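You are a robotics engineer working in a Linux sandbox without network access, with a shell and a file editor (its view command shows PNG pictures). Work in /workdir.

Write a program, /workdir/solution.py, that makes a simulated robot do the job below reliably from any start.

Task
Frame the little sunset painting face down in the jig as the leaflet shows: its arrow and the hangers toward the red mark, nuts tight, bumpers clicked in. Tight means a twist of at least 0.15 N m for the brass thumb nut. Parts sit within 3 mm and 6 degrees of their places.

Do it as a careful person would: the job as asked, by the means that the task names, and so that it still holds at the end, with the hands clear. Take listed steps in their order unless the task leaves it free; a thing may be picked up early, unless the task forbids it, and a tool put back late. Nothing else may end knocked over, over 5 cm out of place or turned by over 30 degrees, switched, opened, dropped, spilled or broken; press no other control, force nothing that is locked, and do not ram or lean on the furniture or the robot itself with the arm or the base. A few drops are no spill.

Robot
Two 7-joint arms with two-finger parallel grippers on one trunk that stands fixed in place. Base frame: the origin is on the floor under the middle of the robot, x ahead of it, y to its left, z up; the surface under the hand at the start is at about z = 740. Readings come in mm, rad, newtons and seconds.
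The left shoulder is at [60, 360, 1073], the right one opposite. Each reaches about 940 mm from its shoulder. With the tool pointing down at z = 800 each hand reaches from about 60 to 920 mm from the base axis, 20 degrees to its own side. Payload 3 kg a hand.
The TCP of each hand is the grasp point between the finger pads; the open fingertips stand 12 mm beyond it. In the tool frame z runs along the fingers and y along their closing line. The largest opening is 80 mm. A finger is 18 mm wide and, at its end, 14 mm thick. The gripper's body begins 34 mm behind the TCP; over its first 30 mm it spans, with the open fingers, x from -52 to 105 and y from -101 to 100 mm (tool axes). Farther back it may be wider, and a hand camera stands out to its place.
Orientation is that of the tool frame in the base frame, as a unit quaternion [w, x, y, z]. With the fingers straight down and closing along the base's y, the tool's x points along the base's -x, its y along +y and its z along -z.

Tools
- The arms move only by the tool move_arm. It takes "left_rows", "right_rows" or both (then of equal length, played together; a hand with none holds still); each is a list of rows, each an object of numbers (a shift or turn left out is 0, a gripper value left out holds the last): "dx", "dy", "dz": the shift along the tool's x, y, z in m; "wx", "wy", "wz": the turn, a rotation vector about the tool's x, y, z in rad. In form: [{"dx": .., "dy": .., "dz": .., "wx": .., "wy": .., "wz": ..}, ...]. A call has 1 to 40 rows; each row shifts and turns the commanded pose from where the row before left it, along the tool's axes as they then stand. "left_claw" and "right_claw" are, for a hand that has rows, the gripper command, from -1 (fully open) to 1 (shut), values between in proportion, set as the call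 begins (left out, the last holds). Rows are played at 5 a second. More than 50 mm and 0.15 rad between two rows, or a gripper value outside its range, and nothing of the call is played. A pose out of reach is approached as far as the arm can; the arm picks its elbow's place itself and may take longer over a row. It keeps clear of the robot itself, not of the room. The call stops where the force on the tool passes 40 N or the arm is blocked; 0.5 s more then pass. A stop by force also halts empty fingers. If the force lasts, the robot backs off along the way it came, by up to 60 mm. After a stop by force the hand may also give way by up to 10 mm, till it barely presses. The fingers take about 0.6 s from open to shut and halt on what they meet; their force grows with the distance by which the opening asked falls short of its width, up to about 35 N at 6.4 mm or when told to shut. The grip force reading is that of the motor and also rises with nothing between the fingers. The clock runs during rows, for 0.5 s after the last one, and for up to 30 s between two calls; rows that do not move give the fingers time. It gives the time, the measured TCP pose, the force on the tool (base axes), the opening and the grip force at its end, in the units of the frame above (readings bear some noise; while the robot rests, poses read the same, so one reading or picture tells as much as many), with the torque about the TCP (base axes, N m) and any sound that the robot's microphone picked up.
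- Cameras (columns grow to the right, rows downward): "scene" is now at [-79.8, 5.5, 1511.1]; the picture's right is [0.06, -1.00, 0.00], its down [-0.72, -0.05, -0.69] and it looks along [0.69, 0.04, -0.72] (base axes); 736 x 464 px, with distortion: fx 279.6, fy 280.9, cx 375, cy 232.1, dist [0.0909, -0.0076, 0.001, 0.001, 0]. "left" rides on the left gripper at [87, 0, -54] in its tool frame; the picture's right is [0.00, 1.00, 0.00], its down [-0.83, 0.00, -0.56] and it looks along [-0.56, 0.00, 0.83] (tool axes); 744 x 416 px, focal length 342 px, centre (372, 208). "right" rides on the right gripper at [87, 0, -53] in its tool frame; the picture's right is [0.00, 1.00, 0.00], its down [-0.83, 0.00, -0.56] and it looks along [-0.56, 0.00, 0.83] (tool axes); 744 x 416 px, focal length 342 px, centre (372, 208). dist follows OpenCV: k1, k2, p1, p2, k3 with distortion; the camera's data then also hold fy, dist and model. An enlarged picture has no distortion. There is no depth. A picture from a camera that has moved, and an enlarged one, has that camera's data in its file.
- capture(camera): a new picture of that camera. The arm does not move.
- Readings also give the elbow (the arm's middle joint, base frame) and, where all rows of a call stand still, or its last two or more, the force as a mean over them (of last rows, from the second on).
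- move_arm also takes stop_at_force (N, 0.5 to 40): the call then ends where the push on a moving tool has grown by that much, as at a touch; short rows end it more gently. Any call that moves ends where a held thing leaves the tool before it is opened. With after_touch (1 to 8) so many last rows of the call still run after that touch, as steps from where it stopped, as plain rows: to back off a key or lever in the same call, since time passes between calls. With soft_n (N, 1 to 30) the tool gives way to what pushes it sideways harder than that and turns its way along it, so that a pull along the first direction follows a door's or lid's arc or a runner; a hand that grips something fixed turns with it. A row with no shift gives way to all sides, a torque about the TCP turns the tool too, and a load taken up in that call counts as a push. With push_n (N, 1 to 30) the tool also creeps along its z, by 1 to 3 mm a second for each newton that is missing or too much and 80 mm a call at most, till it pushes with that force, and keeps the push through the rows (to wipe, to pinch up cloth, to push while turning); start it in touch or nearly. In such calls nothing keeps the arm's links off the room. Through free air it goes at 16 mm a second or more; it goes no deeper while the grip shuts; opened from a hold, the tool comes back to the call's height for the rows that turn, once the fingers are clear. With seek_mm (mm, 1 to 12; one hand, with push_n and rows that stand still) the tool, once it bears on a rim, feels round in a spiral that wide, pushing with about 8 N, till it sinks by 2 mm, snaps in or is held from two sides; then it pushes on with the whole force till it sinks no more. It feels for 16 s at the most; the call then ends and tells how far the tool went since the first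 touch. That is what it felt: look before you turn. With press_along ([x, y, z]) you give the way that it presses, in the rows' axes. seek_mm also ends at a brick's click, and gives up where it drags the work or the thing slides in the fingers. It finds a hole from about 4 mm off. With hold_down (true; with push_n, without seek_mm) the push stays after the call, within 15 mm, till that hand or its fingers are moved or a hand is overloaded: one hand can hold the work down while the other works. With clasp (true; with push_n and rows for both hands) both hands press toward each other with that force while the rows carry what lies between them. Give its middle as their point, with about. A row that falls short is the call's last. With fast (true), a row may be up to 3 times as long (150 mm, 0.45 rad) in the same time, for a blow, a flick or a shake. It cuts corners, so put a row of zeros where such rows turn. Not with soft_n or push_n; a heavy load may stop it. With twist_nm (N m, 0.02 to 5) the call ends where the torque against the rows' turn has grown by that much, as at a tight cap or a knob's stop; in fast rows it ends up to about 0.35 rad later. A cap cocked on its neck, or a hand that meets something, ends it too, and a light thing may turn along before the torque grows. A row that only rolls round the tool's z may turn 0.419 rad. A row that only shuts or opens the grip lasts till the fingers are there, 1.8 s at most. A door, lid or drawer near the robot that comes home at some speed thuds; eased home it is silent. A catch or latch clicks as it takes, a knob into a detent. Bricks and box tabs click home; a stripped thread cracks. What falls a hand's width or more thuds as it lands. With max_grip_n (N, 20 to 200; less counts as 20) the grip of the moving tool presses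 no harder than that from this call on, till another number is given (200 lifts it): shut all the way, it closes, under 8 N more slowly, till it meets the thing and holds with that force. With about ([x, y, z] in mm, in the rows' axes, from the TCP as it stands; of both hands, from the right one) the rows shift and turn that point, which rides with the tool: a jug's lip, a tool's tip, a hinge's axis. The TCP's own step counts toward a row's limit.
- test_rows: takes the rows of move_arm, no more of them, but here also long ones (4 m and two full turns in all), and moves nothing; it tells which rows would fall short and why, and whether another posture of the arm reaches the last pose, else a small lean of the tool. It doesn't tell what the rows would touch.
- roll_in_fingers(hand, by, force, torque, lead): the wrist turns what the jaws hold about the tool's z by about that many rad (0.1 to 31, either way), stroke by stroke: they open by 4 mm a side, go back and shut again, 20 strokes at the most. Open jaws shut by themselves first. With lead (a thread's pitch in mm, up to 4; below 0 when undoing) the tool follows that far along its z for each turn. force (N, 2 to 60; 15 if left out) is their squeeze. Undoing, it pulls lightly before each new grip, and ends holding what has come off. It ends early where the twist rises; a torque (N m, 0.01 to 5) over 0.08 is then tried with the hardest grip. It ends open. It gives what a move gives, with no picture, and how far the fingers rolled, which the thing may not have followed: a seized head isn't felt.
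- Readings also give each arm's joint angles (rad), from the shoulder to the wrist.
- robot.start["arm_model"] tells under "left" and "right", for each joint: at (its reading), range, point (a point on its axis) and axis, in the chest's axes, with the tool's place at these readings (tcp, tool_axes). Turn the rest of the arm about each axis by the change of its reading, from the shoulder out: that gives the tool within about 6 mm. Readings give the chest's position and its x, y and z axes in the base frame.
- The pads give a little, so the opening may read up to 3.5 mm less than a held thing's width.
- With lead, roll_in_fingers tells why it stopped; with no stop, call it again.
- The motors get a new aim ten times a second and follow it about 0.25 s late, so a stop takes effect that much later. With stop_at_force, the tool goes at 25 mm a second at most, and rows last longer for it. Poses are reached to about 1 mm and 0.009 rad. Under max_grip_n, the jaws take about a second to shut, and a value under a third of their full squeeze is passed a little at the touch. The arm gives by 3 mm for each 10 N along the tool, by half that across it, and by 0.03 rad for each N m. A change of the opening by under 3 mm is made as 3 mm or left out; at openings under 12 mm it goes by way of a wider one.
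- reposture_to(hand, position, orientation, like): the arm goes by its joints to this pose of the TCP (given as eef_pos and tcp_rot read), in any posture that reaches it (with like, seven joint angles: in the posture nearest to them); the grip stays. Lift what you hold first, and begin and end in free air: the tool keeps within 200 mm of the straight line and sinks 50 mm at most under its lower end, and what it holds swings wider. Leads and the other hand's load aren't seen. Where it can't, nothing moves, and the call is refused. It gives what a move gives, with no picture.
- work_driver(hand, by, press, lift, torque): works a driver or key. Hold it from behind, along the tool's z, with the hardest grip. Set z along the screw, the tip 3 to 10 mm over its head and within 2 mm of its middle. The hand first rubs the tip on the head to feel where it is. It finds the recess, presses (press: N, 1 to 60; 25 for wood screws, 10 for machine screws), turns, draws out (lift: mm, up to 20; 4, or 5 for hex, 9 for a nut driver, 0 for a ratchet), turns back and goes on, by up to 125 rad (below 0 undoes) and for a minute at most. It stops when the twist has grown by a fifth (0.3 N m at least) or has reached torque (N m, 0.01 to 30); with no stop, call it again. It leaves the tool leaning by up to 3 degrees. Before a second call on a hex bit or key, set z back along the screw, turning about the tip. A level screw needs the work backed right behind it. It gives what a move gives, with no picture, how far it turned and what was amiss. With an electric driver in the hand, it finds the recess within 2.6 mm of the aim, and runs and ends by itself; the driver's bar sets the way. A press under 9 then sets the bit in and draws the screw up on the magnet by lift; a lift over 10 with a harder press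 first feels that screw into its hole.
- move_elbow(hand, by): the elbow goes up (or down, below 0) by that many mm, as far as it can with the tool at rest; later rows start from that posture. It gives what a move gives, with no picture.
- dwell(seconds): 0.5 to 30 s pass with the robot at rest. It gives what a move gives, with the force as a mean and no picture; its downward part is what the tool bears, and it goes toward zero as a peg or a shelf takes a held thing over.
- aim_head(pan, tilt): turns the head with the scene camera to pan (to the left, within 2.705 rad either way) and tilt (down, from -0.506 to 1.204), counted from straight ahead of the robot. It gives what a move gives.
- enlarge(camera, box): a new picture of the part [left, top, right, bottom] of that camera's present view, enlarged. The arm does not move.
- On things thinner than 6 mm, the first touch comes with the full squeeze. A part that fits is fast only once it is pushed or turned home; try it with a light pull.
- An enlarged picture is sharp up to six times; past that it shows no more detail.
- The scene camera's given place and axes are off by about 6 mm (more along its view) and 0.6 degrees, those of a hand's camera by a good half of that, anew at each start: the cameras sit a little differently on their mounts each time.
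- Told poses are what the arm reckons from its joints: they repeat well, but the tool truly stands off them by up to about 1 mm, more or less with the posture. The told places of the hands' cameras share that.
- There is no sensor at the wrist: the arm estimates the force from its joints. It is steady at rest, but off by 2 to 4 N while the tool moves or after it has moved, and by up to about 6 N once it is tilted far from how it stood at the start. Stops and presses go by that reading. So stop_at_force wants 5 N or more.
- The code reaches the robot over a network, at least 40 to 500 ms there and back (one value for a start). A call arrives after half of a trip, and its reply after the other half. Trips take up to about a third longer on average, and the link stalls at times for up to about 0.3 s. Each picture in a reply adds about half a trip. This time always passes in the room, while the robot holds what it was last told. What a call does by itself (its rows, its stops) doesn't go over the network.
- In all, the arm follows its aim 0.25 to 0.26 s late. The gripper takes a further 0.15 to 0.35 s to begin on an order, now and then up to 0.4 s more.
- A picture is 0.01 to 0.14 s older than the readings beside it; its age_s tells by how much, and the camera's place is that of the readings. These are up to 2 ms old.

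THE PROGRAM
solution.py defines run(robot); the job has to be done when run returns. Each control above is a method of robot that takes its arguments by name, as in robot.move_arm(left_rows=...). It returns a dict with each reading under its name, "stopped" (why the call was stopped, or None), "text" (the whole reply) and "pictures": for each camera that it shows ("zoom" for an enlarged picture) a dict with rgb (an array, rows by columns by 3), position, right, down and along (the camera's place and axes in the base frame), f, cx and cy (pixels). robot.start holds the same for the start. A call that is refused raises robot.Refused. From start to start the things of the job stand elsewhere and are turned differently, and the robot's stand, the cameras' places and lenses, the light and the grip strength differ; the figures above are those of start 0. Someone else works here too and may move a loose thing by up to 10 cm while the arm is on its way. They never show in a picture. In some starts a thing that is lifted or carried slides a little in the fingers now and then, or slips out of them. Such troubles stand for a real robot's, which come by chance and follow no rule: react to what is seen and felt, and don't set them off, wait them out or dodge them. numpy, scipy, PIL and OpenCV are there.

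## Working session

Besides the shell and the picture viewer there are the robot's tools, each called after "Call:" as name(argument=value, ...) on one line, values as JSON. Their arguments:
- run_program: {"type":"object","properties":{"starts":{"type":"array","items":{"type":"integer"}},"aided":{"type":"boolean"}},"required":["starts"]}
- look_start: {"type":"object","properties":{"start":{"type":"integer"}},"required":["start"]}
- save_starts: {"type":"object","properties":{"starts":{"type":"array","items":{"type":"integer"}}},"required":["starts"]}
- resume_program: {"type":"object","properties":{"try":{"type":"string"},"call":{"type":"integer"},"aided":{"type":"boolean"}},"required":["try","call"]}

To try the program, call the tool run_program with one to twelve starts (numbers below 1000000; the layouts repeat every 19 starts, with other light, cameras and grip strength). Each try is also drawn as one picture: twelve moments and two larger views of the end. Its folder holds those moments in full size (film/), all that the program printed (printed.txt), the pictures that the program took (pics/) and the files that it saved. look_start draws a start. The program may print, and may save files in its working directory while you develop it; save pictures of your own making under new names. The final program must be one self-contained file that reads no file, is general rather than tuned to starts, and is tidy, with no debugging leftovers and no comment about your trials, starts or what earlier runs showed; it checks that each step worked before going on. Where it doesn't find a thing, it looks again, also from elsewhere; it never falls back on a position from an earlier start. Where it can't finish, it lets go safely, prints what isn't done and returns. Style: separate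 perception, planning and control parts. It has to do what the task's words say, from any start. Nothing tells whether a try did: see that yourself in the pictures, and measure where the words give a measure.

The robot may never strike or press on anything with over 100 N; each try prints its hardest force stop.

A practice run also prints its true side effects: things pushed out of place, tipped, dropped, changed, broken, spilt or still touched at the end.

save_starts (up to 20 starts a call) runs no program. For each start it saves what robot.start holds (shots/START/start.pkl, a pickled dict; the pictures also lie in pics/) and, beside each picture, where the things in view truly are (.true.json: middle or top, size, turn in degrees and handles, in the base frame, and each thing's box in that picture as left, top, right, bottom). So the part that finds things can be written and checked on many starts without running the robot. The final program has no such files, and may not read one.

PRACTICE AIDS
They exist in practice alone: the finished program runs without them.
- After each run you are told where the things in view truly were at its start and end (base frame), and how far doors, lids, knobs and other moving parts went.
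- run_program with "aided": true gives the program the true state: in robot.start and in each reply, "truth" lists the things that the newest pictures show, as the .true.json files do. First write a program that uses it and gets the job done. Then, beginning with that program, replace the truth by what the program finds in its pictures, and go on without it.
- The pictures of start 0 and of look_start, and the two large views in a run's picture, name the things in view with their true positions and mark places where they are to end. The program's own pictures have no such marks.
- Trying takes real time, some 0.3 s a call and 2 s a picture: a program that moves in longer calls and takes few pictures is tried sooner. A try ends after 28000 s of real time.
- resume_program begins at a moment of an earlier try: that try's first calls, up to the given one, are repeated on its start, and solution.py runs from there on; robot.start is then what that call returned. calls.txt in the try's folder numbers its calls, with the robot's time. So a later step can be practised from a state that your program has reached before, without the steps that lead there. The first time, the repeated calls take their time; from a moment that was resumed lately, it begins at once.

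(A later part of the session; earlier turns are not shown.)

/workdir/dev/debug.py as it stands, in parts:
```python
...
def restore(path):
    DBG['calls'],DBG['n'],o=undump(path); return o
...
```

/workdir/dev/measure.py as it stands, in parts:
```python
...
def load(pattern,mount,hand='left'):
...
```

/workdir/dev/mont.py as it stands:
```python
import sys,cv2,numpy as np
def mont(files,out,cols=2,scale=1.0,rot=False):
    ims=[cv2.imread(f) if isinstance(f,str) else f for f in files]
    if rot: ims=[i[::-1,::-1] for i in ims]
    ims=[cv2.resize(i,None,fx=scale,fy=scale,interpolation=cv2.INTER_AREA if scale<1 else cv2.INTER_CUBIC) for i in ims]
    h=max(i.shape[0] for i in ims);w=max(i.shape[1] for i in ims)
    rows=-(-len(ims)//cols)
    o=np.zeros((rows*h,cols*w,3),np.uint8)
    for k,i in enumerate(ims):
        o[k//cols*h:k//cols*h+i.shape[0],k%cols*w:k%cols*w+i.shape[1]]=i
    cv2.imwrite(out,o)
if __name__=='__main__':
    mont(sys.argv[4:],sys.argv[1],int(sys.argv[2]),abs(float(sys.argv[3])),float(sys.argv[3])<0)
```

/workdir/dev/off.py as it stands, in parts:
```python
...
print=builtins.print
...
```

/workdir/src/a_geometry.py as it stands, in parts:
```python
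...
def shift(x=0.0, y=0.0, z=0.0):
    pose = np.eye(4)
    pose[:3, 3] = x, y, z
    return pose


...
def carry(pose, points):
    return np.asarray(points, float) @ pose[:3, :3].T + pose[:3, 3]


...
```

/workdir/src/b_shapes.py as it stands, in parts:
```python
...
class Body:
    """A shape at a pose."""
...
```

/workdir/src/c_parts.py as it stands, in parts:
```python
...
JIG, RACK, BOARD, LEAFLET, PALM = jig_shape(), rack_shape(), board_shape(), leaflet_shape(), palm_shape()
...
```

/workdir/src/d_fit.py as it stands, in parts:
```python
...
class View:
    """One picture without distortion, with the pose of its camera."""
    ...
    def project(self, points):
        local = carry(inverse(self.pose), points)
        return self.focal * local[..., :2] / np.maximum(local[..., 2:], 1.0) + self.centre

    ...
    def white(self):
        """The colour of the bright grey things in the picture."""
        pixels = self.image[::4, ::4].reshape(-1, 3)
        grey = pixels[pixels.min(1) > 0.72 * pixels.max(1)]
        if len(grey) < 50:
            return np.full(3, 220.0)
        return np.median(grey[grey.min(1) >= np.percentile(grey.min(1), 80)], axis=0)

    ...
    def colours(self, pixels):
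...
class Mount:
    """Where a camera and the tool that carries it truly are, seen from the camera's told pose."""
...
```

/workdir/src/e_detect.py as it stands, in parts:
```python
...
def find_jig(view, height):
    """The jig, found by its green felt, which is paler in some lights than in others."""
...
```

Call:
run_program(starts=[144,145,146,147,148,149,150,151,152,153,154,155])

```text
start 144: the program ran to its end; ended at 1611 s after 982 calls; force stops 0; side effects: none; picture: runs/051_start144/film.png
truly, at the start (base frame, mm): hanger frame bar middle [650.0, 341.0, 760.0], turned 9.0 degrees; drilled frame bar middle [734.0, 95.0, 760.0], turned 94.0 degrees; short frame bar middle [578.0, 251.0, 760.0], turned 6.0 degrees; short frame bar middle [530.0, 455.0, 760.0], turned -6.0 degrees; yellow bow-tie peg middle [718.0, -160.0, 746.0], turned 57.0 degrees; white canvas clip middle [457.0, -18.0, 755.0], turned 14.0 degrees; yellow bow-tie peg middle [386.0, -140.0, 746.0], turned 168.0 degrees; white canvas clip middle [487.0, -241.0, 751.0], turned 118.0 degrees; yellow bow-tie peg middle [453.0, -462.0, 746.0], turned 4.0 degrees; white canvas clip middle [761.0, -163.0, 743.0], turned 11.0 degrees; yellow bow-tie peg middle [546.0, -456.0, 746.0], turned -117.0 degrees; white canvas clip middle [415.0, -98.0, 743.0], turned -114.0 degrees; little sunset painting middle [668.0, -300.0, 780.0], turned -86.0 degrees; brass thumb nut middle [491.0, 196.0, 745.0], turned -82.0 degrees; brass thumb nut middle [628.0, -445.0, 745.0], turned -140.0 degrees; brass thumb nut middle [447.0, 67.0, 749.0], turned -64.0 degrees
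truly, at the end (base frame, mm): hanger frame bar middle [650.0, 4.0, 772.0], turned 90.0 degrees; drilled frame bar middle [501.0, 5.0, 772.0], turned -90.0 degrees; short frame bar middle [575.0, 104.0, 772.0], turned 180.0 degrees; short frame bar middle [575.0, -95.0, 772.0], turned 0.0 degrees; yellow bow-tie peg middle [500.0, 105.0, 766.0], turned 45.0 degrees; white canvas clip middle [502.0, 5.0, 773.0], turned -90.0 degrees; yellow bow-tie peg middle [650.0, 104.0, 766.0], turned 135.0 degrees; white canvas clip middle [575.0, -94.0, 773.0], turned 0.0 degrees; yellow bow-tie peg middle [650.0, -96.0, 766.0], turned 45.0 degrees; white canvas clip middle [576.0, 103.0, 773.0], turned 179.0 degrees; yellow bow-tie peg middle [500.0, -96.0, 766.0], turned -45.0 degrees; white canvas clip middle [649.0, 5.0, 773.0], turned 90.0 degrees; little sunset painting middle [575.0, 5.0, 765.0], turned 90.0 degrees; brass thumb nut middle [575.0, 107.0, 784.0], turned 166.0 degrees; brass thumb nut middle [575.0, -99.0, 784.0], turned -156.0 degrees; brass thumb nut middle [653.0, 4.0, 784.0], turned 149.0 degrees
Setback: the peg is not where it was.
Setback: the bumper slipped out of the fingers.
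The painting is framed.
END calls=982 t=1611.4 real=3181 setbacks=2

start 145: the program ran to its end; ended at 1699 s after 941 calls; force stops 1, the hardest at 40 N; side effects: none; picture: runs/051_start145/film.png
truly, at the start (base frame, mm): hanger frame bar middle [612.0, 460.0, 760.0], turned -11.0 degrees; drilled frame bar middle [597.0, 293.0, 760.0], turned -1.0 degrees; short frame bar middle [548.0, 356.0, 760.0], turned 3.0 degrees; short frame bar middle [565.0, 556.0, 760.0], turned 171.0 degrees; yellow bow-tie peg middle [583.0, -72.0, 751.0], turned -121.0 degrees; white canvas clip middle [627.0, 201.0, 755.0], turned 133.0 degrees; yellow bow-tie peg middle [449.0, -202.0, 746.0], turned -62.0 degrees; white canvas clip middle [817.0, -37.0, 743.0], turned -84.0 degrees; yellow bow-tie peg middle [465.0, -106.0, 746.0], turned 71.0 degrees; white canvas clip middle [561.0, -308.0, 751.0], turned -156.0 degrees; yellow bow-tie peg middle [476.0, 6.0, 746.0], turned 128.0 degrees; white canvas clip middle [488.0, -332.0, 748.0], turned -157.0 degrees; little sunset painting middle [792.0, -201.0, 780.0], turned -80.0 degrees; brass thumb nut middle [818.0, 61.0, 745.0], turned 39.0 degrees; brass thumb nut middle [671.0, -302.0, 745.0], turned 167.0 degrees; brass thumb nut middle [449.0, 77.0, 745.0], turned -119.0 degrees
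truly, at the end (base frame, mm): hanger frame bar middle [700.0, 105.0, 772.0], turned 90.0 degrees; drilled frame bar middle [552.0, 105.0, 772.0], turned -90.0 degrees; short frame bar middle [626.0, 205.0, 772.0], turned 180.0 degrees; short frame bar middle [626.0, 5.0, 772.0], turned 0.0 degrees; yellow bow-tie peg middle [700.0, 4.0, 766.0], turned -135.0 degrees; white canvas clip middle [626.0, 203.0, 773.0], turned 180.0 degrees; white canvas clip middle [699.0, 105.0, 773.0], turned 92.0 degrees; yellow bow-tie peg middle [551.0, 206.0, 766.0], turned -133.0 degrees; white canvas clip middle [553.0, 106.0, 773.0], turned -87.0 degrees; yellow bow-tie peg middle [551.0, 5.0, 766.0], turned 135.0 degrees; white canvas clip middle [625.0, 6.0, 773.0], turned 0.0 degrees; little sunset painting middle [626.0, 104.0, 765.0], turned 90.0 degrees; brass thumb nut middle [626.0, 208.0, 784.0], turned -118.0 degrees; brass thumb nut middle [626.0, 2.0, 784.0], turned -142.0 degrees; brass thumb nut middle [703.0, 105.0, 784.0], turned -41.0 degrees; brass thumb nut middle [549.0, 105.0, 784.0], turned 19.0 degrees
The painting is framed.
END calls=940 t=1699.3 real=3186 setbacks=0

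start 146: the program ran to its end; ended at 53 s after 25 calls; force stops 0; side effects: none; picture: runs/051_start146/film.png
truly, at the start (base frame, mm): hanger frame bar middle [601.0, 487.0, 760.0], turned -1.0 degrees; drilled frame bar middle [625.0, 355.0, 760.0], turned -3.0 degrees; short frame bar middle [596.0, 414.0, 760.0], turned -2.0 degrees; short frame bar middle [810.0, 559.0, 760.0], turned -177.0 degrees; yellow bow-tie peg middle [468.0, 26.0, 746.0], turned -111.0 degrees; white canvas clip middle [704.0, 201.0, 755.0], turned 93.0 degrees; yellow bow-tie peg middle [501.0, -218.0, 754.0], turned 32.0 degrees; white canvas clip middle [635.0, 174.0, 755.0], turned -164.0 degrees; yellow bow-tie peg middle [633.0, -8.0, 746.0], turned 152.0 degrees; white canvas clip middle [452.0, 74.0, 743.0], turned -99.0 degrees; yellow bow-tie peg middle [792.0, 118.0, 746.0], turned 159.0 degrees; white canvas clip middle [626.0, -268.0, 748.0], turned 141.0 degrees; little sunset painting middle [746.0, -162.0, 780.0], turned -88.0 degrees; brass thumb nut middle [729.0, -303.0, 745.0], turned 121.0 degrees; brass thumb nut middle [454.0, -127.0, 745.0], turned 90.0 degrees; brass thumb nut middle [635.0, -113.0, 749.0], turned -118.0 degrees
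truly, at the end (base frame, mm): hanger frame bar middle [601.0, 487.0, 760.0], turned -1.0 degrees; drilled frame bar middle [625.0, 355.0, 760.0], turned -3.0 degrees; short frame bar middle [596.0, 414.0, 760.0], turned -2.0 degrees; short frame bar middle [810.0, 559.0, 760.0], turned -177.0 degrees; yellow bow-tie peg middle [468.0, 26.0, 746.0], turned -111.0 degrees; white canvas clip middle [704.0, 201.0, 755.0], turned 93.0 degrees; yellow bow-tie peg middle [501.0, -218.0, 754.0], turned 32.0 degrees; white canvas clip middle [635.0, 174.0, 755.0], turned -164.0 degrees; yellow bow-tie peg middle [633.0, -8.0, 746.0], turned 152.0 degrees; white canvas clip middle [452.0, 74.0, 743.0], turned -99.0 degrees; yellow bow-tie peg middle [792.0, 118.0, 746.0], turned 159.0 degrees; white canvas clip middle [626.0, -268.0, 748.0], turned 141.0 degrees; little sunset painting middle [746.0, -162.0, 780.0], turned -88.0 degrees; brass thumb nut middle [729.0, -303.0, 745.0], turned 121.0 degrees; brass thumb nut middle [454.0, -127.0, 745.0], turned 90.0 degrees; brass thumb nut middle [635.0, -113.0, 749.0], turned -118.0 degrees
Stopped: the jig is nowhere to be seen.
Not done: hanger bar not in place, drilled bar not in place, short bar not in place, short bar not in place, peg not in place, peg not in place, peg not in place, peg not in place, painting not in place, clip not in place, clip not in place, clip not in place, clip not in place, nut not in place, nut not in place, nut not in place, nut not in place, bumper not in place, bumper not in place.
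END calls=25 t=52.7 real=37 setbacks=1

start 147: the program ran to its end; ended at 1664 s after 995 calls; force stops 0; side effects: none; picture: runs/051_start147/film.png
truly, at the start (base frame, mm): hanger frame bar middle [719.0, 426.0, 760.0], turned 175.0 degrees; drilled frame bar middle [749.0, 252.0, 760.0], turned -9.0 degrees; short frame bar middle [775.0, 342.0, 760.0], turned -4.0 degrees; short frame bar middle [608.0, 518.0, 760.0], turned 9.0 degrees; yellow bow-tie peg middle [615.0, -340.0, 754.0], turned -155.0 degrees; white canvas clip middle [724.0, 53.0, 755.0], turned 81.0 degrees; yellow bow-tie peg middle [873.0, -212.0, 746.0], turned -103.0 degrees; white canvas clip middle [596.0, -137.0, 751.0], turned -44.0 degrees; yellow bow-tie peg middle [557.0, -410.0, 746.0], turned 40.0 degrees; white canvas clip middle [638.0, -406.0, 743.0], turned 20.0 degrees; yellow bow-tie peg middle [789.0, -405.0, 746.0], turned -131.0 degrees; white canvas clip middle [820.0, -116.0, 743.0], turned 170.0 degrees; little sunset painting middle [780.0, -255.0, 780.0], turned -90.0 degrees; brass thumb nut middle [513.0, -86.0, 745.0], turned 3.0 degrees; brass thumb nut middle [861.0, 5.0, 745.0], turned 17.0 degrees; brass thumb nut middle [514.0, 17.0, 745.0], turned -25.0 degrees
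truly, at the end (base frame, mm): hanger frame bar middle [750.0, 56.0, 772.0], turned 90.0 degrees; drilled frame bar middle [602.0, 55.0, 772.0], turned -90.0 degrees; short frame bar middle [675.0, 155.0, 772.0], turned -180.0 degrees; short frame bar middle [676.0, -45.0, 772.0], turned 0.0 degrees; yellow bow-tie peg middle [600.0, 156.0, 766.0], turned -136.0 degrees; white canvas clip middle [749.0, 56.0, 773.0], turned 91.0 degrees; white canvas clip middle [675.0, 155.0, 773.0], turned 180.0 degrees; yellow bow-tie peg middle [601.0, -45.0, 766.0], turned 134.0 degrees; white canvas clip middle [676.0, -43.0, 773.0], turned 1.0 degrees; yellow bow-tie peg middle [751.0, -45.0, 766.0], turned -135.0 degrees; white canvas clip middle [603.0, 55.0, 773.0], turned -89.0 degrees; little sunset painting middle [675.0, 56.0, 765.0], turned 90.0 degrees; brass thumb nut middle [675.0, 158.0, 784.0], turned 0.0 degrees; brass thumb nut middle [753.0, 56.0, 784.0], turned 142.0 degrees; brass thumb nut middle [599.0, 55.0, 784.0], turned -43.0 degrees; brass thumb nut middle [676.0, -48.0, 784.0], turned 151.0 degrees
The painting is framed.
END calls=995 t=1663.5 real=3327 setbacks=0

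start 148: the program ran to its end; ended at 3654 s after 1883 calls; force stops 0; side effects: none; picture: runs/051_start148/film.png
truly, at the start (base frame, mm): hanger frame bar middle [499.0, 384.0, 760.0], turned 6.0 degrees; drilled frame bar middle [605.0, 251.0, 760.0], turned -170.0 degrees; short frame bar middle [569.0, 322.0, 760.0], turned 0.0 degrees; short frame bar middle [545.0, 460.0, 760.0], turned -3.0 degrees; yellow bow-tie peg middle [350.0, -6.0, 746.0], turned 69.0 degrees; white canvas clip middle [577.0, -132.0, 743.0], turned -171.0 degrees; yellow bow-tie peg middle [347.0, -90.0, 746.0], turned -145.0 degrees; white canvas clip middle [394.0, 44.0, 743.0], turned 10.0 degrees; yellow bow-tie peg middle [534.0, -155.0, 746.0], turned -173.0 degrees; white canvas clip middle [576.0, 79.0, 755.0], turned 100.0 degrees; yellow bow-tie peg middle [351.0, -416.0, 746.0], turned 87.0 degrees; white canvas clip middle [392.0, -421.0, 743.0], turned -151.0 degrees; little sunset painting middle [710.0, -235.0, 780.0], turned -105.0 degrees; brass thumb nut middle [374.0, 110.0, 745.0], turned -18.0 degrees; brass thumb nut middle [437.0, -151.0, 753.0], turned -77.0 degrees; brass thumb nut middle [697.0, -10.0, 745.0], turned -26.0 degrees
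truly, at the end (base frame, mm): hanger frame bar middle [600.0, 55.0, 772.0], turned 90.0 degrees; drilled frame bar middle [452.0, 55.0, 772.0], turned -90.0 degrees; short frame bar middle [526.0, 155.0, 772.0], turned 180.0 degrees; short frame bar middle [526.0, -45.0, 772.0], turned 0.0 degrees; yellow bow-tie peg middle [451.0, 156.0, 766.0], turned 43.0 degrees; white canvas clip middle [599.0, 56.0, 773.0], turned 90.0 degrees; white canvas clip middle [526.0, 154.0, 773.0], turned -180.0 degrees; yellow bow-tie peg middle [450.0, -45.0, 766.0], turned -46.0 degrees; white canvas clip middle [452.0, 54.0, 773.0], turned -95.0 degrees; yellow bow-tie peg middle [600.0, -44.0, 766.0], turned 45.0 degrees; white canvas clip middle [525.0, -44.0, 773.0], turned 1.0 degrees; little sunset painting middle [526.0, 56.0, 765.0], turned 90.0 degrees; brass thumb nut middle [449.0, 55.0, 784.0], turned -70.0 degrees; brass thumb nut middle [526.0, 158.0, 784.0], turned -153.0 degrees; brass thumb nut middle [603.0, 55.0, 784.0], turned -110.0 degrees; brass thumb nut middle [526.0, -48.0, 784.0], turned -30.0 degrees
Setback: the drilled bar is not where it was.
Setback: the clip is not square yet.
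Setback: the clip is not square yet.
Setback: the clip is not square yet.
Setback: the clip is not square yet.
Setback: the clip is not square yet.
Setback: the clip is not square yet.
Setback: the clip is not square yet.
Setback: the clip is not square yet.
Setback: the clip is not square yet.
Setback: the clip is not square yet.
Setback: the clip is not square yet.
Setback: the clip is not square yet.
Stopped: DEV setback cap: the clip is not square yet.
Not done: nut not fast, bumper not in place, bumper not in place.
END calls=1883 t=3653.5 real=5323 setbacks=14

start 149: the program ran to its end; ended at 1749 s after 1028 calls; force stops 1, the hardest at 40 N; side effects: none; picture: runs/051_start149/film.png
truly, at the start (base frame, mm): hanger frame bar middle [636.0, 697.0, 760.0], turned 2.0 degrees; drilled frame bar middle [550.0, 398.0, 760.0], turned 4.0 degrees; short frame bar middle [535.0, 472.0, 760.0], turned 0.0 degrees; short frame bar middle [491.0, 596.0, 760.0], turned 28.0 degrees; yellow bow-tie peg middle [542.0, -34.0, 746.0], turned -88.0 degrees; white canvas clip middle [363.0, 81.0, 743.0], turned 43.0 degrees; yellow bow-tie peg middle [572.0, -28.0, 746.0], turned 13.0 degrees; white canvas clip middle [538.0, 49.0, 747.0], turned -120.0 degrees; yellow bow-tie peg middle [458.0, 37.0, 746.0], turned -177.0 degrees; white canvas clip middle [442.0, -179.0, 751.0], turned -115.0 degrees; yellow bow-tie peg middle [383.0, -54.0, 754.0], turned 72.0 degrees; white canvas clip middle [378.0, -241.0, 747.0], turned 78.0 degrees; little sunset painting middle [639.0, -142.0, 780.0], turned -91.0 degrees; brass thumb nut middle [367.0, 196.0, 745.0], turned 68.0 degrees; brass thumb nut middle [348.0, -109.0, 745.0], turned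 -98.0 degrees; brass thumb nut middle [466.0, -236.0, 750.0], turned 157.0 degrees
truly, at the end (base frame, mm): hanger frame bar middle [600.0, 205.0, 772.0], turned 90.0 degrees; drilled frame bar middle [451.0, 205.0, 772.0], turned -90.0 degrees; short frame bar middle [525.0, 105.0, 772.0], turned 0.0 degrees; short frame bar middle [525.0, 305.0, 772.0], turned 180.0 degrees; yellow bow-tie peg middle [450.0, 105.0, 766.0], turned -45.0 degrees; white canvas clip middle [599.0, 206.0, 773.0], turned 91.0 degrees; yellow bow-tie peg middle [450.0, 306.0, 766.0], turned 45.0 degrees; white canvas clip middle [525.0, 105.0, 773.0], turned 0.0 degrees; yellow bow-tie peg middle [601.0, 105.0, 766.0], turned -136.0 degrees; white canvas clip middle [526.0, 304.0, 773.0], turned 179.0 degrees; yellow bow-tie peg middle [600.0, 306.0, 766.0], turned 134.0 degrees; white canvas clip middle [453.0, 205.0, 773.0], turned -91.0 degrees; little sunset painting middle [526.0, 205.0, 765.0], turned 90.0 degrees; brass thumb nut middle [525.0, 102.0, 784.0], turned 134.0 degrees; brass thumb nut middle [603.0, 205.0, 784.0], turned 176.0 degrees; brass thumb nut middle [448.0, 205.0, 784.0], turned 166.0 degrees
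Setback: the short bar is not where it was.
Setback: the short bar slipped out of the fingers.
Setback: the peg slipped out of the fingers.
The painting is framed.
END calls=1028 t=1749.2 real=3272 setbacks=3

start 150: the program ran to its end; ended at 1685 s after 1038 calls; force stops 0; side effects: none; picture: runs/051_start150/film.png
truly, at the start (base frame, mm): hanger frame bar middle [571.0, 539.0, 760.0], turned 2.0 degrees; drilled frame bar middle [577.0, 406.0, 760.0], turned 6.0 degrees; short frame bar middle [601.0, 474.0, 760.0], turned -3.0 degrees; short frame bar middle [528.0, 690.0, 760.0], turned 161.0 degrees; yellow bow-tie peg middle [725.0, 191.0, 746.0], turned -48.0 degrees; white canvas clip middle [629.0, 150.0, 755.0], turned 159.0 degrees; yellow bow-tie peg middle [425.0, 37.0, 746.0], turned -164.0 degrees; white canvas clip middle [582.0, 40.0, 745.0], turned -100.0 degrees; yellow bow-tie peg middle [416.0, 231.0, 746.0], turned -20.0 degrees; white canvas clip middle [512.0, -267.0, 743.0], turned 93.0 degrees; yellow bow-tie peg middle [485.0, -224.0, 754.0], turned -114.0 degrees; white canvas clip middle [438.0, 96.0, 745.0], turned 6.0 degrees; little sunset painting middle [670.0, -110.0, 780.0], turned -83.0 degrees; brass thumb nut middle [446.0, -255.0, 745.0], turned -107.0 degrees; brass thumb nut middle [580.0, -266.0, 745.0], turned -14.0 degrees; brass thumb nut middle [393.0, -134.0, 745.0], turned 95.0 degrees
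truly, at the end (base frame, mm): hanger frame bar middle [650.0, 204.0, 772.0], turned 90.0 degrees; drilled frame bar middle [501.0, 205.0, 772.0], turned -90.0 degrees; short frame bar middle [575.0, 105.0, 772.0], turned 0.0 degrees; short frame bar middle [575.0, 305.0, 772.0], turned 180.0 degrees; white canvas clip middle [574.0, 303.0, 773.0], turned 180.0 degrees; yellow bow-tie peg middle [650.0, 104.0, 766.0], turned -135.0 degrees; white canvas clip middle [649.0, 204.0, 773.0], turned 90.0 degrees; yellow bow-tie peg middle [500.0, 305.0, 766.0], turned -135.0 degrees; white canvas clip middle [575.0, 106.0, 773.0], turned 1.0 degrees; white canvas clip middle [502.0, 205.0, 773.0], turned -89.0 degrees; little sunset painting middle [575.0, 205.0, 765.0], turned 90.0 degrees; brass thumb nut middle [653.0, 204.0, 784.0], turned -28.0 degrees; brass thumb nut middle [575.0, 102.0, 784.0], turned 47.0 degrees; brass thumb nut middle [575.0, 308.0, 784.0], turned 9.0 degrees; brass thumb nut middle [498.0, 205.0, 784.0], turned 176.0 degrees; cork bumper middle [498.0, 267.0, 775.0], turned 125.0 degrees
Setback: something is in the way of the nut.
Setback: something is in the way of the nut.
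Setback: something is in the way of the nut.
The painting is framed.
END calls=1038 t=1685.0 real=3247 setbacks=3

start 151: the program ran to its end; ended at 1733 s after 993 calls; force stops 0; side effects: none; picture: runs/051_start151/film.png
truly, at the start (base frame, mm): hanger frame bar middle [617.0, 443.0, 760.0], turned 3.0 degrees; drilled frame bar middle [670.0, 297.0, 760.0], turned 0.0 degrees; short frame bar middle [652.0, 367.0, 760.0], turned -166.0 degrees; short frame bar middle [627.0, 555.0, 760.0], turned -20.0 degrees; yellow bow-tie peg middle [483.0, -175.0, 754.0], turned -175.0 degrees; white canvas clip middle [442.0, -72.0, 743.0], turned 162.0 degrees; yellow bow-tie peg middle [780.0, -330.0, 746.0], turned -49.0 degrees; white canvas clip middle [592.0, -298.0, 751.0], turned -47.0 degrees; yellow bow-tie peg middle [520.0, -369.0, 746.0], turned -16.0 degrees; white canvas clip middle [690.0, -167.0, 743.0], turned 16.0 degrees; yellow bow-tie peg middle [573.0, -364.0, 746.0], turned -14.0 degrees; white canvas clip middle [446.0, -244.0, 743.0], turned -166.0 degrees; little sunset painting middle [824.0, -158.0, 780.0], turned -124.0 degrees; brass thumb nut middle [488.0, -1.0, 745.0], turned 129.0 degrees; brass thumb nut middle [678.0, -48.0, 749.0], turned -33.0 degrees; brass thumb nut middle [574.0, -168.0, 753.0], turned -137.0 degrees
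truly, at the end (base frame, mm): hanger frame bar middle [700.0, 105.0, 772.0], turned 90.0 degrees; drilled frame bar middle [552.0, 105.0, 772.0], turned -90.0 degrees; short frame bar middle [626.0, 205.0, 772.0], turned 180.0 degrees; short frame bar middle [626.0, 5.0, 772.0], turned 0.0 degrees; white canvas clip middle [626.0, 204.0, 773.0], turned 179.0 degrees; yellow bow-tie peg middle [551.0, 206.0, 766.0], turned 44.0 degrees; white canvas clip middle [626.0, 6.0, 773.0], turned 0.0 degrees; yellow bow-tie peg middle [551.0, 5.0, 766.0], turned 135.0 degrees; white canvas clip middle [699.0, 106.0, 773.0], turned 89.0 degrees; yellow bow-tie peg middle [700.0, 4.0, 766.0], turned 46.0 degrees; white canvas clip middle [553.0, 105.0, 773.0], turned -91.0 degrees; little sunset painting middle [626.0, 105.0, 765.0], turned 90.0 degrees; brass thumb nut middle [703.0, 105.0, 784.0], turned -130.0 degrees; brass thumb nut middle [626.0, 2.0, 784.0], turned 122.0 degrees; brass thumb nut middle [626.0, 208.0, 784.0], turned 141.0 degrees; brass thumb nut middle [549.0, 105.0, 784.0], turned 65.0 degrees
Setback: the drilled bar slipped out of the fingers.
Setback: the short bar is not where it was.
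Setback: the peg slipped out of the fingers.
Setback: the clip is not in its place.
The painting is framed.
END calls=992 t=1733.0 real=3282 setbacks=4

start 152: the program ran to its end; ended at 1836 s after 1055 calls; force stops 1, the hardest at 40 N; side effects: none; picture: runs/051_start152/film.png
truly, at the start (base frame, mm): hanger frame bar middle [761.0, 553.0, 760.0], turned -4.0 degrees; drilled frame bar middle [746.0, 415.0, 760.0], turned 2.0 degrees; short frame bar middle [646.0, 483.0, 760.0], turned 1.0 degrees; short frame bar middle [657.0, 680.0, 760.0], turned -160.0 degrees; yellow bow-tie peg middle [730.0, 28.0, 746.0], turned -102.0 degrees; white canvas clip middle [843.0, 225.0, 743.0], turned 60.0 degrees; yellow bow-tie peg middle [508.0, -43.0, 746.0], turned -2.0 degrees; white canvas clip middle [661.0, -86.0, 756.0], turned 61.0 degrees; yellow bow-tie peg middle [504.0, 87.0, 746.0], turned -48.0 degrees; white canvas clip middle [806.0, -2.0, 743.0], turned -48.0 degrees; yellow bow-tie peg middle [502.0, -201.0, 746.0], turned 83.0 degrees; white canvas clip middle [860.0, 91.0, 743.0], turned 56.0 degrees; little sunset painting middle [798.0, -96.0, 780.0], turned -86.0 degrees; brass thumb nut middle [542.0, 37.0, 745.0], turned -169.0 degrees; brass thumb nut middle [530.0, -124.0, 753.0], turned -139.0 degrees; brass thumb nut middle [858.0, -230.0, 745.0], turned 33.0 degrees
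truly, at the end (base frame, mm): hanger frame bar middle [750.0, 205.0, 772.0], turned 90.0 degrees; drilled frame bar middle [601.0, 205.0, 772.0], turned -90.0 degrees; short frame bar middle [675.0, 305.0, 772.0], turned -180.0 degrees; short frame bar middle [676.0, 105.0, 772.0], turned 0.0 degrees; yellow bow-tie peg middle [601.0, 104.0, 766.0], turned -45.0 degrees; white canvas clip middle [603.0, 206.0, 773.0], turned -89.0 degrees; white canvas clip middle [675.0, 304.0, 773.0], turned 178.0 degrees; white canvas clip middle [677.0, 106.0, 773.0], turned 0.0 degrees; white canvas clip middle [749.0, 205.0, 773.0], turned 90.0 degrees; little sunset painting middle [675.0, 205.0, 765.0], turned 90.0 degrees; brass thumb nut middle [753.0, 205.0, 784.0], turned -143.0 degrees; brass thumb nut middle [675.0, 308.0, 784.0], turned 129.0 degrees; brass thumb nut middle [676.0, 102.0, 784.0], turned 64.0 degrees; brass thumb nut middle [598.0, 205.0, 784.0], turned -103.0 degrees; cork bumper middle [598.0, 267.0, 775.0], turned -64.0 degrees; cork bumper middle [599.0, 143.0, 775.0], turned 115.0 degrees
Setback: the drilled bar slipped out of the fingers.
Setback: the clip slipped out of the fingers.
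Setback: something is in the way of the nut.
The painting is framed.
END calls=1055 t=1836.3 real=3460 setbacks=3

start 153: the program ran to its end; ended at 1835 s after 1017 calls; force stops 0; side effects: none; picture: runs/051_start153/film.png
truly, at the start (base frame, mm): hanger frame bar middle [621.0, 428.0, 760.0], turned 1.0 degrees; drilled frame bar middle [580.0, 306.0, 760.0], turned 175.0 degrees; short frame bar middle [562.0, 366.0, 760.0], turned 2.0 degrees; short frame bar middle [612.0, 567.0, 760.0], turned 145.0 degrees; yellow bow-tie peg middle [588.0, -319.0, 746.0], turned 92.0 degrees; white canvas clip middle [603.0, 33.0, 755.0], turned 49.0 degrees; yellow bow-tie peg middle [424.0, -105.0, 754.0], turned 104.0 degrees; white canvas clip middle [495.0, -51.0, 745.0], turned 97.0 degrees; yellow bow-tie peg middle [670.0, -89.0, 746.0], turned -171.0 degrees; white canvas clip middle [431.0, -49.0, 743.0], turned 109.0 degrees; yellow bow-tie peg middle [594.0, -59.0, 746.0], turned -167.0 degrees; white canvas clip middle [587.0, 131.0, 755.0], turned 29.0 degrees; little sunset painting middle [700.0, -192.0, 780.0], turned -77.0 degrees; brass thumb nut middle [616.0, -95.0, 745.0], turned -180.0 degrees; brass thumb nut middle [436.0, 36.0, 745.0], turned 126.0 degrees; brass thumb nut middle [638.0, -329.0, 745.0], turned 45.0 degrees
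truly, at the end (base frame, mm): hanger frame bar middle [650.0, 105.0, 772.0], turned 90.0 degrees; drilled frame bar middle [502.0, 105.0, 772.0], turned -90.0 degrees; short frame bar middle [576.0, 205.0, 772.0], turned 180.0 degrees; short frame bar middle [576.0, 5.0, 772.0], turned 0.0 degrees; yellow bow-tie peg middle [501.0, 5.0, 766.0], turned 135.0 degrees; white canvas clip middle [649.0, 106.0, 773.0], turned 90.0 degrees; yellow bow-tie peg middle [651.0, 5.0, 766.0], turned 45.0 degrees; white canvas clip middle [503.0, 106.0, 773.0], turned -90.0 degrees; white canvas clip middle [575.0, 205.0, 773.0], turned 179.0 degrees; yellow bow-tie peg middle [501.0, 206.0, 766.0], turned -136.0 degrees; white canvas clip middle [576.0, 6.0, 773.0], turned 0.0 degrees; little sunset painting middle [576.0, 104.0, 765.0], turned 90.0 degrees; brass thumb nut middle [576.0, 208.0, 784.0], turned 97.0 degrees; brass thumb nut middle [653.0, 105.0, 784.0], turned -150.0 degrees; brass thumb nut middle [576.0, 2.0, 784.0], turned 116.0 degrees; brass thumb nut middle [499.0, 105.0, 784.0], turned 29.0 degrees
The painting is framed.
END calls=1017 t=1834.7 real=3383 setbacks=0

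start 154: the program ran to its end; ended at 1496 s after 860 calls; force stops 0; side effects: none; picture: runs/051_start154/film.png
truly, at the start (base frame, mm): hanger frame bar middle [630.0, 457.0, 760.0], turned 2.0 degrees; drilled frame bar middle [703.0, 296.0, 760.0], turned -8.0 degrees; short frame bar middle [732.0, 371.0, 760.0], turned -1.0 degrees; short frame bar middle [732.0, 552.0, 760.0], turned -23.0 degrees; yellow bow-tie peg middle [836.0, 27.0, 746.0], turned 113.0 degrees; white canvas clip middle [830.0, -59.0, 743.0], turned -72.0 degrees; yellow bow-tie peg middle [535.0, -190.0, 754.0], turned 39.0 degrees; white canvas clip middle [499.0, 80.0, 743.0], turned -108.0 degrees; yellow bow-tie peg middle [673.0, -387.0, 746.0], turned 33.0 degrees; white canvas clip middle [512.0, 19.0, 743.0], turned 159.0 degrees; yellow bow-tie peg middle [615.0, -109.0, 754.0], turned 93.0 degrees; white canvas clip middle [571.0, -183.0, 751.0], turned 171.0 degrees; little sunset painting middle [791.0, -208.0, 780.0], turned -91.0 degrees; brass thumb nut middle [509.0, 158.0, 745.0], turned -74.0 degrees; brass thumb nut middle [833.0, 72.0, 745.0], turned 10.0 degrees; brass thumb nut middle [663.0, -308.0, 753.0], turned -166.0 degrees
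truly, at the end (base frame, mm): hanger frame bar middle [750.0, 104.0, 772.0], turned 90.0 degrees; drilled frame bar middle [602.0, 105.0, 772.0], turned -90.0 degrees; short frame bar middle [676.0, 205.0, 772.0], turned 180.0 degrees; short frame bar middle [675.0, 5.0, 772.0], turned 0.0 degrees; yellow bow-tie peg middle [751.0, 4.0, 766.0], turned -136.0 degrees; white canvas clip middle [676.0, 6.0, 773.0], turned 0.0 degrees; yellow bow-tie peg middle [601.0, 205.0, 766.0], turned 47.0 degrees; white canvas clip middle [749.0, 104.0, 773.0], turned 90.0 degrees; yellow bow-tie peg middle [601.0, 4.0, 766.0], turned 135.0 degrees; white canvas clip middle [603.0, 105.0, 773.0], turned -90.0 degrees; white canvas clip middle [676.0, 204.0, 773.0], turned 178.0 degrees; little sunset painting middle [676.0, 104.0, 765.0], turned 90.0 degrees; brass thumb nut middle [753.0, 104.0, 784.0], turned -119.0 degrees; brass thumb nut middle [676.0, 208.0, 784.0], turned -40.0 degrees; brass thumb nut middle [599.0, 105.0, 784.0], turned 170.0 degrees; brass thumb nut middle [675.0, 2.0, 784.0], turned 168.0 degrees
The painting is framed.
END calls=860 t=1495.5 real=3043 setbacks=0

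start 155: the program ran to its end; ended at 1628 s after 936 calls; force stops 1, the hardest at 40 N; side effects: none; picture: runs/051_start155/film.png
truly, at the start (base frame, mm): hanger frame bar middle [526.0, 439.0, 760.0], turned -35.0 degrees; drilled frame bar middle [513.0, 314.0, 760.0], turned -2.0 degrees; short frame bar middle [692.0, 202.0, 760.0], turned 85.0 degrees; short frame bar middle [636.0, 575.0, 760.0], turned 170.0 degrees; yellow bow-tie peg middle [468.0, -246.0, 754.0], turned 117.0 degrees; white canvas clip middle [502.0, 110.0, 755.0], turned 168.0 degrees; yellow bow-tie peg middle [434.0, -252.0, 754.0], turned 103.0 degrees; white canvas clip middle [586.0, 75.0, 755.0], turned -58.0 degrees; yellow bow-tie peg middle [692.0, -77.0, 746.0], turned -46.0 degrees; white canvas clip middle [540.0, -367.0, 743.0], turned 117.0 degrees; yellow bow-tie peg middle [487.0, -308.0, 754.0], turned -98.0 degrees; white canvas clip middle [347.0, -193.0, 743.0], turned -53.0 degrees; little sunset painting middle [656.0, -223.0, 780.0], turned -83.0 degrees; brass thumb nut middle [467.0, -169.0, 753.0], turned 102.0 degrees; brass thumb nut middle [581.0, -87.0, 745.0], turned -118.0 degrees; brass thumb nut middle [445.0, -65.0, 745.0], turned 171.0 degrees
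truly, at the end (base frame, mm): hanger frame bar middle [600.0, 104.0, 772.0], turned 90.0 degrees; drilled frame bar middle [451.0, 105.0, 772.0], turned -90.0 degrees; short frame bar middle [526.0, 204.0, 772.0], turned 180.0 degrees; short frame bar middle [525.0, 5.0, 772.0], turned 0.0 degrees; yellow bow-tie peg middle [451.0, 205.0, 766.0], turned -134.0 degrees; white canvas clip middle [525.0, 5.0, 773.0], turned 0.0 degrees; white canvas clip middle [526.0, 204.0, 773.0], turned -180.0 degrees; white canvas clip middle [452.0, 104.0, 773.0], turned -91.0 degrees; yellow bow-tie peg middle [600.0, 4.0, 766.0], turned -135.0 degrees; white canvas clip middle [598.0, 105.0, 773.0], turned 91.0 degrees; little sunset painting middle [525.0, 105.0, 765.0], turned 90.0 degrees; brass thumb nut middle [526.0, 207.0, 784.0], turned 23.0 degrees; brass thumb nut middle [603.0, 104.0, 784.0], turned -141.0 degrees; brass thumb nut middle [448.0, 105.0, 784.0], turned 146.0 degrees; brass thumb nut middle [525.0, 2.0, 784.0], turned 37.0 degrees; cork bumper middle [448.0, 43.0, 775.0], turned -95.0 degrees
Setback: the short bar is not where it was.
The painting is framed.
END calls=936 t=1627.5 real=3299 setbacks=1
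```

```bash
cd /workdir && ls runs/051_start146/pics | head -30; python3 - <<'EOF'
import cv2,numpy as np,glob
F=[f for f in sorted(glob.glob('/workdir/runs/051_start146/pics/*.png')) if 'scene' not in f and '/000' not in f][:6]
I=[cv2.resize(cv2.imread(f)[::-1,::-1],None,fx=0.7,fy=0.7) for f in F]
while len(I)<6: I.append(I[0]*0)
cv2.imwrite('/tmp/a.png',np.vstack([np.hstack(I[:3]),np.hstack(I[3:6])]))
EOF
for s in 145 149 152 155; do echo == $s; grep -B5 -A3 "^STOP.*\(40\|force\)" runs/051_start$s/log.txt | cut -c1-190; done
```

```text
000_left.json
000_left.png
000_right.json
000_right.png
000_scene.json
000_scene.png
005_left.json
005_left.png
010_right.json
010_right.png
015_left.json
015_left.png
021_right.json
021_right.png
026_left.json
026_left.png
031_right.json
031_right.png
== 145
  feel enter True 0.63 2.5
  feel enter False 1.43 10.3
  d041_sighted_short_bar s=0.45/0.56 [-0.7  0.3 -0.   0.   0.  -0.2]
  d042_sighted_drilled_bar s=0.63/0.90 [-1.   0.2 -0.   0.  -0.   0.1]
  height ('peg', 1) 0.0
STOP[220] move_arm stopped in row 4 (left hand): the force on the tool passed its limit at 40 N (the readings are from after the 
  press press_home 8 1.8 784.93 
  press press_home 24 25.4 784.83 
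  d043_sighted_short_bar s=0.60/0.81 [-0.2  0.  -0.   0.  -0.   1.3]
== 149
[978 d219] bumper [342. -15. 747.] right lean 46 w14 -> (array([435., -45., 758.]), 12)
  d220_examine_bumper s=0.91/0.87 [ 0.  -0.1 -0.6 -0.2  0.  -0. ]
  d221_examine_bumper s=0.91/0.86 [ 0.  -0.3  0.1 -0.1  0.   0. ]
  closed take 12.8
  d222_load_bumper s=0.82/0.90 [ 0.1  0.   0.1  0.  -0.   0. ]
STOP[992] move_arm stopped in row 6 (right hand): the force on the tool passed its limit at 40 N (the readings are from after the
  d223_examine_bumper s=0.80/0.93 [-2.5 -0.6 -0.   0.   0.  -0. ]
[996 d223] bumper [438. -44. 756.] left lean 12 w14 -> ('bumper', 1)
  d224_examine_bumper s=0.74/0.77 [-1.6 -1.4 -0.   0.  -0.  -0. ]
== 152
  height ('clip', 2) 0.51
[486 d110] DRAG clip [813. 133. 745.] left lean 7 o0
  d111_examine_clip s=0.79/0.68 [-0.2 -0.  -0.  -0.  -0.  -0. ]
  closed drag 0.0
  feel drag False 4.02 4.2
STOP[496] move_arm stopped in row 11 (left hand): the force on the tool passed its limit at 40 N (the readings are from after the
  closed drag 0.0
  d112_examine_clip s=0.83/0.84 [-14.5   0.6  -0.   -0.   -0.   -5. ]
[500 d112] clip [829. 178. 745.] left lean 0 w42 -> (array([688., 426., 746.]), 0)
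== 155
  feel enter True 0.62 0.7
  d061_sighted_short_bar s=0.81/0.78 [ 0.7 -0.6 -0.   0.   0.   0.4]
  d062_sighted_drilled_bar s=0.90/0.89 [-0.7 -0.4  0.   0.   0.  -0.1]
  height ('peg', 1) 0.0
  press press_home 8 3.1 785.19 
STOP[301] move_arm stopped in row 3 (right hand): the force on the tool passed its limit at 40 N (the readings are from after the
  press press_home 24 -0.1 784.99 
  d063_sighted_short_bar s=0.85/0.77 [-1.   0.3 -0.   0.   0.  -0.2]
  d064_sighted_drilled_bar s=0.91/0.99 [ 0.1  0.7 -0.  -0.  -0.  -0.1]
```

View /tmp/a.png

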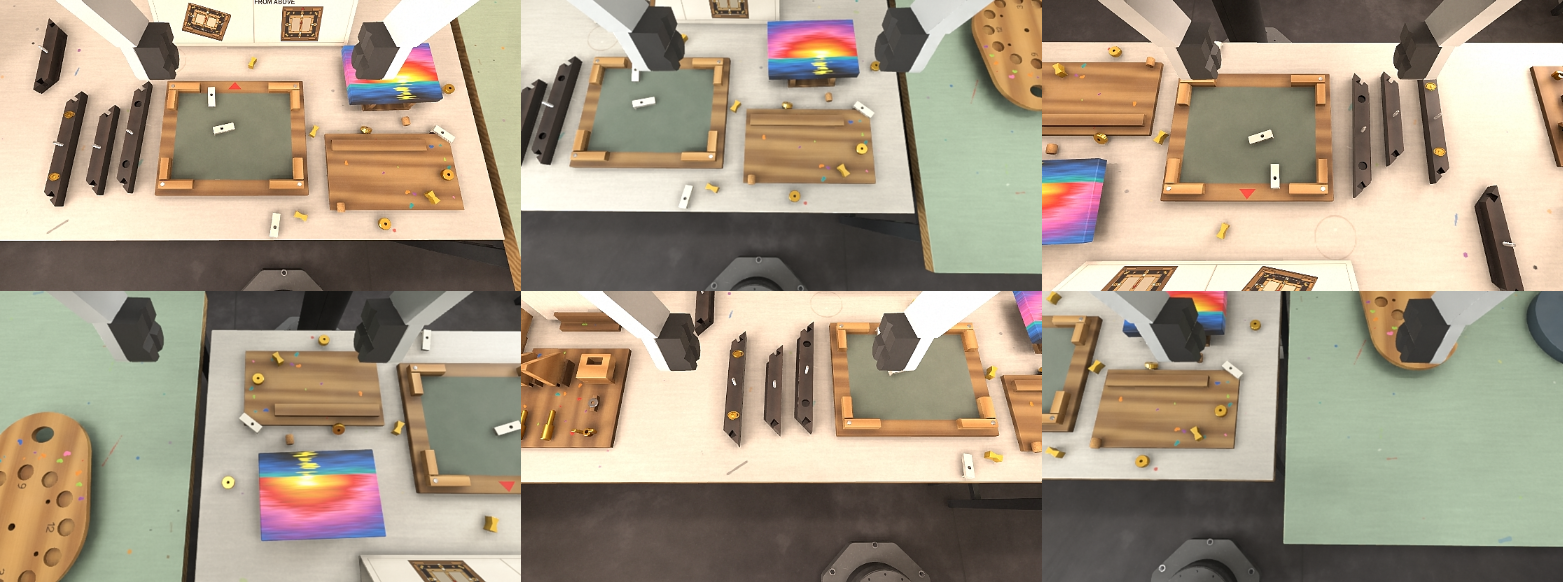

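```bash
cd /workdir && cat > /tmp/t14.py <<'EOF'
exec(open('/workdir/dev/off.py').read())
def V(f):
    p=json.load(open(f[:-4]+'.json')); p['rgb']=cv2.imread(f)[:,:,::-1]; return View(p,Mount(),80)
if __name__=='__main__':
  for d in sorted(glob.glob('/workdir/runs/045_*')+glob.glob('/workdir/runs/051_*')):
    F=[f for f in sorted(glob.glob(d+'/pics/*.png')) if 'scene' not in f and '/000' not in f][:1]
    try: jig=restore(d+'/ck_survey.pkl').world.jig
    except Exception: jig=Body(JIG,shift(625,155,752))
    for f in F:
        v=V(f); pts=carry(jig.pose,[(x,y,0) for x in range(-60,61,20) for y in range(-80,81,20)])
        c=np.median(v.colours(v.project(pts)),axis=0); t=c/v.white
        wood=np.median(v.colours(v.project(carry(jig.pose,[(-106,y,0) for y in range(-40,41,10)]))),axis=0)
        mark=v.colours(v.project(carry(jig.pose,[(106,0,0)])))[0]/v.white
        print(d[-3:],os.path.basename(f),'white',v.white.round(),'felt',c.round(),'g/r %.2f g/b %.2f g %.2f'%(t[1]/t[0],t[1]/t[2],t[1]),'wood',wood.round(),'mark r/g %.2f b/g %.2f'%(mark[0]/mark[1],mark[2]/mark[1]),bool(find_jig(v,750.)))
EOF
python3 /tmp/t14.py
```

```text
132 004_left.png white [207. 203. 192.] felt [100. 110.  97.] g/r 1.11 g/b 1.08 g 0.54 wood [136. 106.  71.] mark r/g 2.26 b/g 0.80 True
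133 005_left.png white [227. 222. 214.] felt [120. 131. 119.] g/r 1.12 g/b 1.06 g 0.59 wood [170. 136.  95.] mark r/g 3.08 b/g 0.93 True
134 005_left.png white [245. 244. 228.] felt [112. 124. 109.] g/r 1.11 g/b 1.07 g 0.51 wood [172. 138.  94.] mark r/g 3.00 b/g 0.92 True
135 004_left.png white [246. 239. 222.] felt [132. 144. 124.] g/r 1.12 g/b 1.07 g 0.60 wood [174. 137.  93.] mark r/g 1.90 b/g 0.78 True
136 004_left.png white [216. 195. 172.] felt [95. 95. 78.] g/r 1.10 g/b 1.07 g 0.49 wood [150. 108.  69.] mark r/g 2.99 b/g 0.90 True
137 004_left.png white [186. 190. 191.] felt [81. 93. 88.] g/r 1.13 g/b 1.06 g 0.49 wood [124. 101.  75.] mark r/g 3.16 b/g 0.98 True
138 005_left.png white [228. 240. 240.] felt [104. 123. 116.] g/r 1.12 g/b 1.07 g 0.51 wood [153. 130.  96.] mark r/g 3.11 b/g 0.96 True
139 005_left.png white [201. 201. 192.] felt [ 98. 109.  98.] g/r 1.12 g/b 1.07 g 0.54 wood [136. 108.  76.] mark r/g 2.97 b/g 0.91 True
140 005_left.png white [236. 235. 222.] felt [107. 120. 106.] g/r 1.12 g/b 1.06 g 0.51 wood [159. 127.  91.] mark r/g 2.89 b/g 0.91 True
141 005_left.png white [219. 211. 196.] felt [ 98. 105.  91.] g/r 1.11 g/b 1.07 g 0.50 wood [150. 116.  81.] mark r/g 2.83 b/g 0.88 True
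142 005_left.png white [231. 230. 222.] felt [119. 132. 119.] g/r 1.12 g/b 1.07 g 0.57 wood [169. 137.  95.] mark r/g 3.16 b/g 0.93 True
143 005_left.png white [230. 231. 223.] felt [123. 137. 122.] g/r 1.11 g/b 1.08 g 0.59 wood [161. 131.  95.] mark r/g 2.57 b/g 0.85 True
144 004_left.png white [228. 217. 204.] felt [107. 112.  98.] g/r 1.11 g/b 1.08 g 0.52 wood [147. 111.  76.] mark r/g 3.03 b/g 0.93 True
145 005_left.png white [210. 215. 210.] felt [108. 125. 114.] g/r 1.13 g/b 1.07 g 0.58 wood [144. 116.  84.] mark r/g 3.08 b/g 0.95 True
146 005_left.png white [255. 250. 222.] felt [138. 135. 111.] g/r 1.00 g/b 1.08 g 0.54 wood [191. 136.  87.] mark r/g 3.06 b/g 0.89 False
147 004_left.png white [217. 212. 200.] felt [112. 122. 108.] g/r 1.12 g/b 1.07 g 0.58 wood [153. 121.  84.] mark r/g 3.16 b/g 0.93 True
148 005_left.png white [235. 235. 223.] felt [103. 115. 101.] g/r 1.12 g/b 1.08 g 0.49 wood [163. 132.  91.] mark r/g 2.78 b/g 0.87 True
149 005_left.png white [244. 236. 223.] felt [112. 121. 108.] g/r 1.12 g/b 1.06 g 0.51 wood [171. 135.  96.] mark r/g 3.10 b/g 0.97 True
150 005_left.png white [255. 255. 255.] felt [138. 155. 142.] g/r 1.13 g/b 1.09 g 0.61 wood [206. 166. 123.] mark r/g 2.39 b/g 0.87 True
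151 005_left.png white [254. 251. 237.] felt [135. 143. 126.] g/r 1.07 g/b 1.07 g 0.57 wood [182. 140.  95.] mark r/g 2.56 b/g 0.84 True
152 005_left.png white [217. 216. 208.] felt [115. 129. 116.] g/r 1.12 g/b 1.07 g 0.60 wood [162. 132.  93.] mark r/g 3.02 b/g 0.92 True
153 004_left.png white [232. 228. 219.] felt [ 99. 109.  97.] g/r 1.12 g/b 1.08 g 0.48 wood [147. 114.  81.] mark r/g 3.21 b/g 0.96 True
154 004_left.png white [233. 235. 228.] felt [122. 139. 127.] g/r 1.12 g/b 1.06 g 0.59 wood [171. 140. 101.] mark r/g 2.21 b/g 0.82 True
155 004_left.png white [206. 212. 211.] felt [ 92. 105. 100.] g/r 1.12 g/b 1.06 g 0.50 wood [144. 120.  89.] mark r/g 3.04 b/g 0.96 True
```

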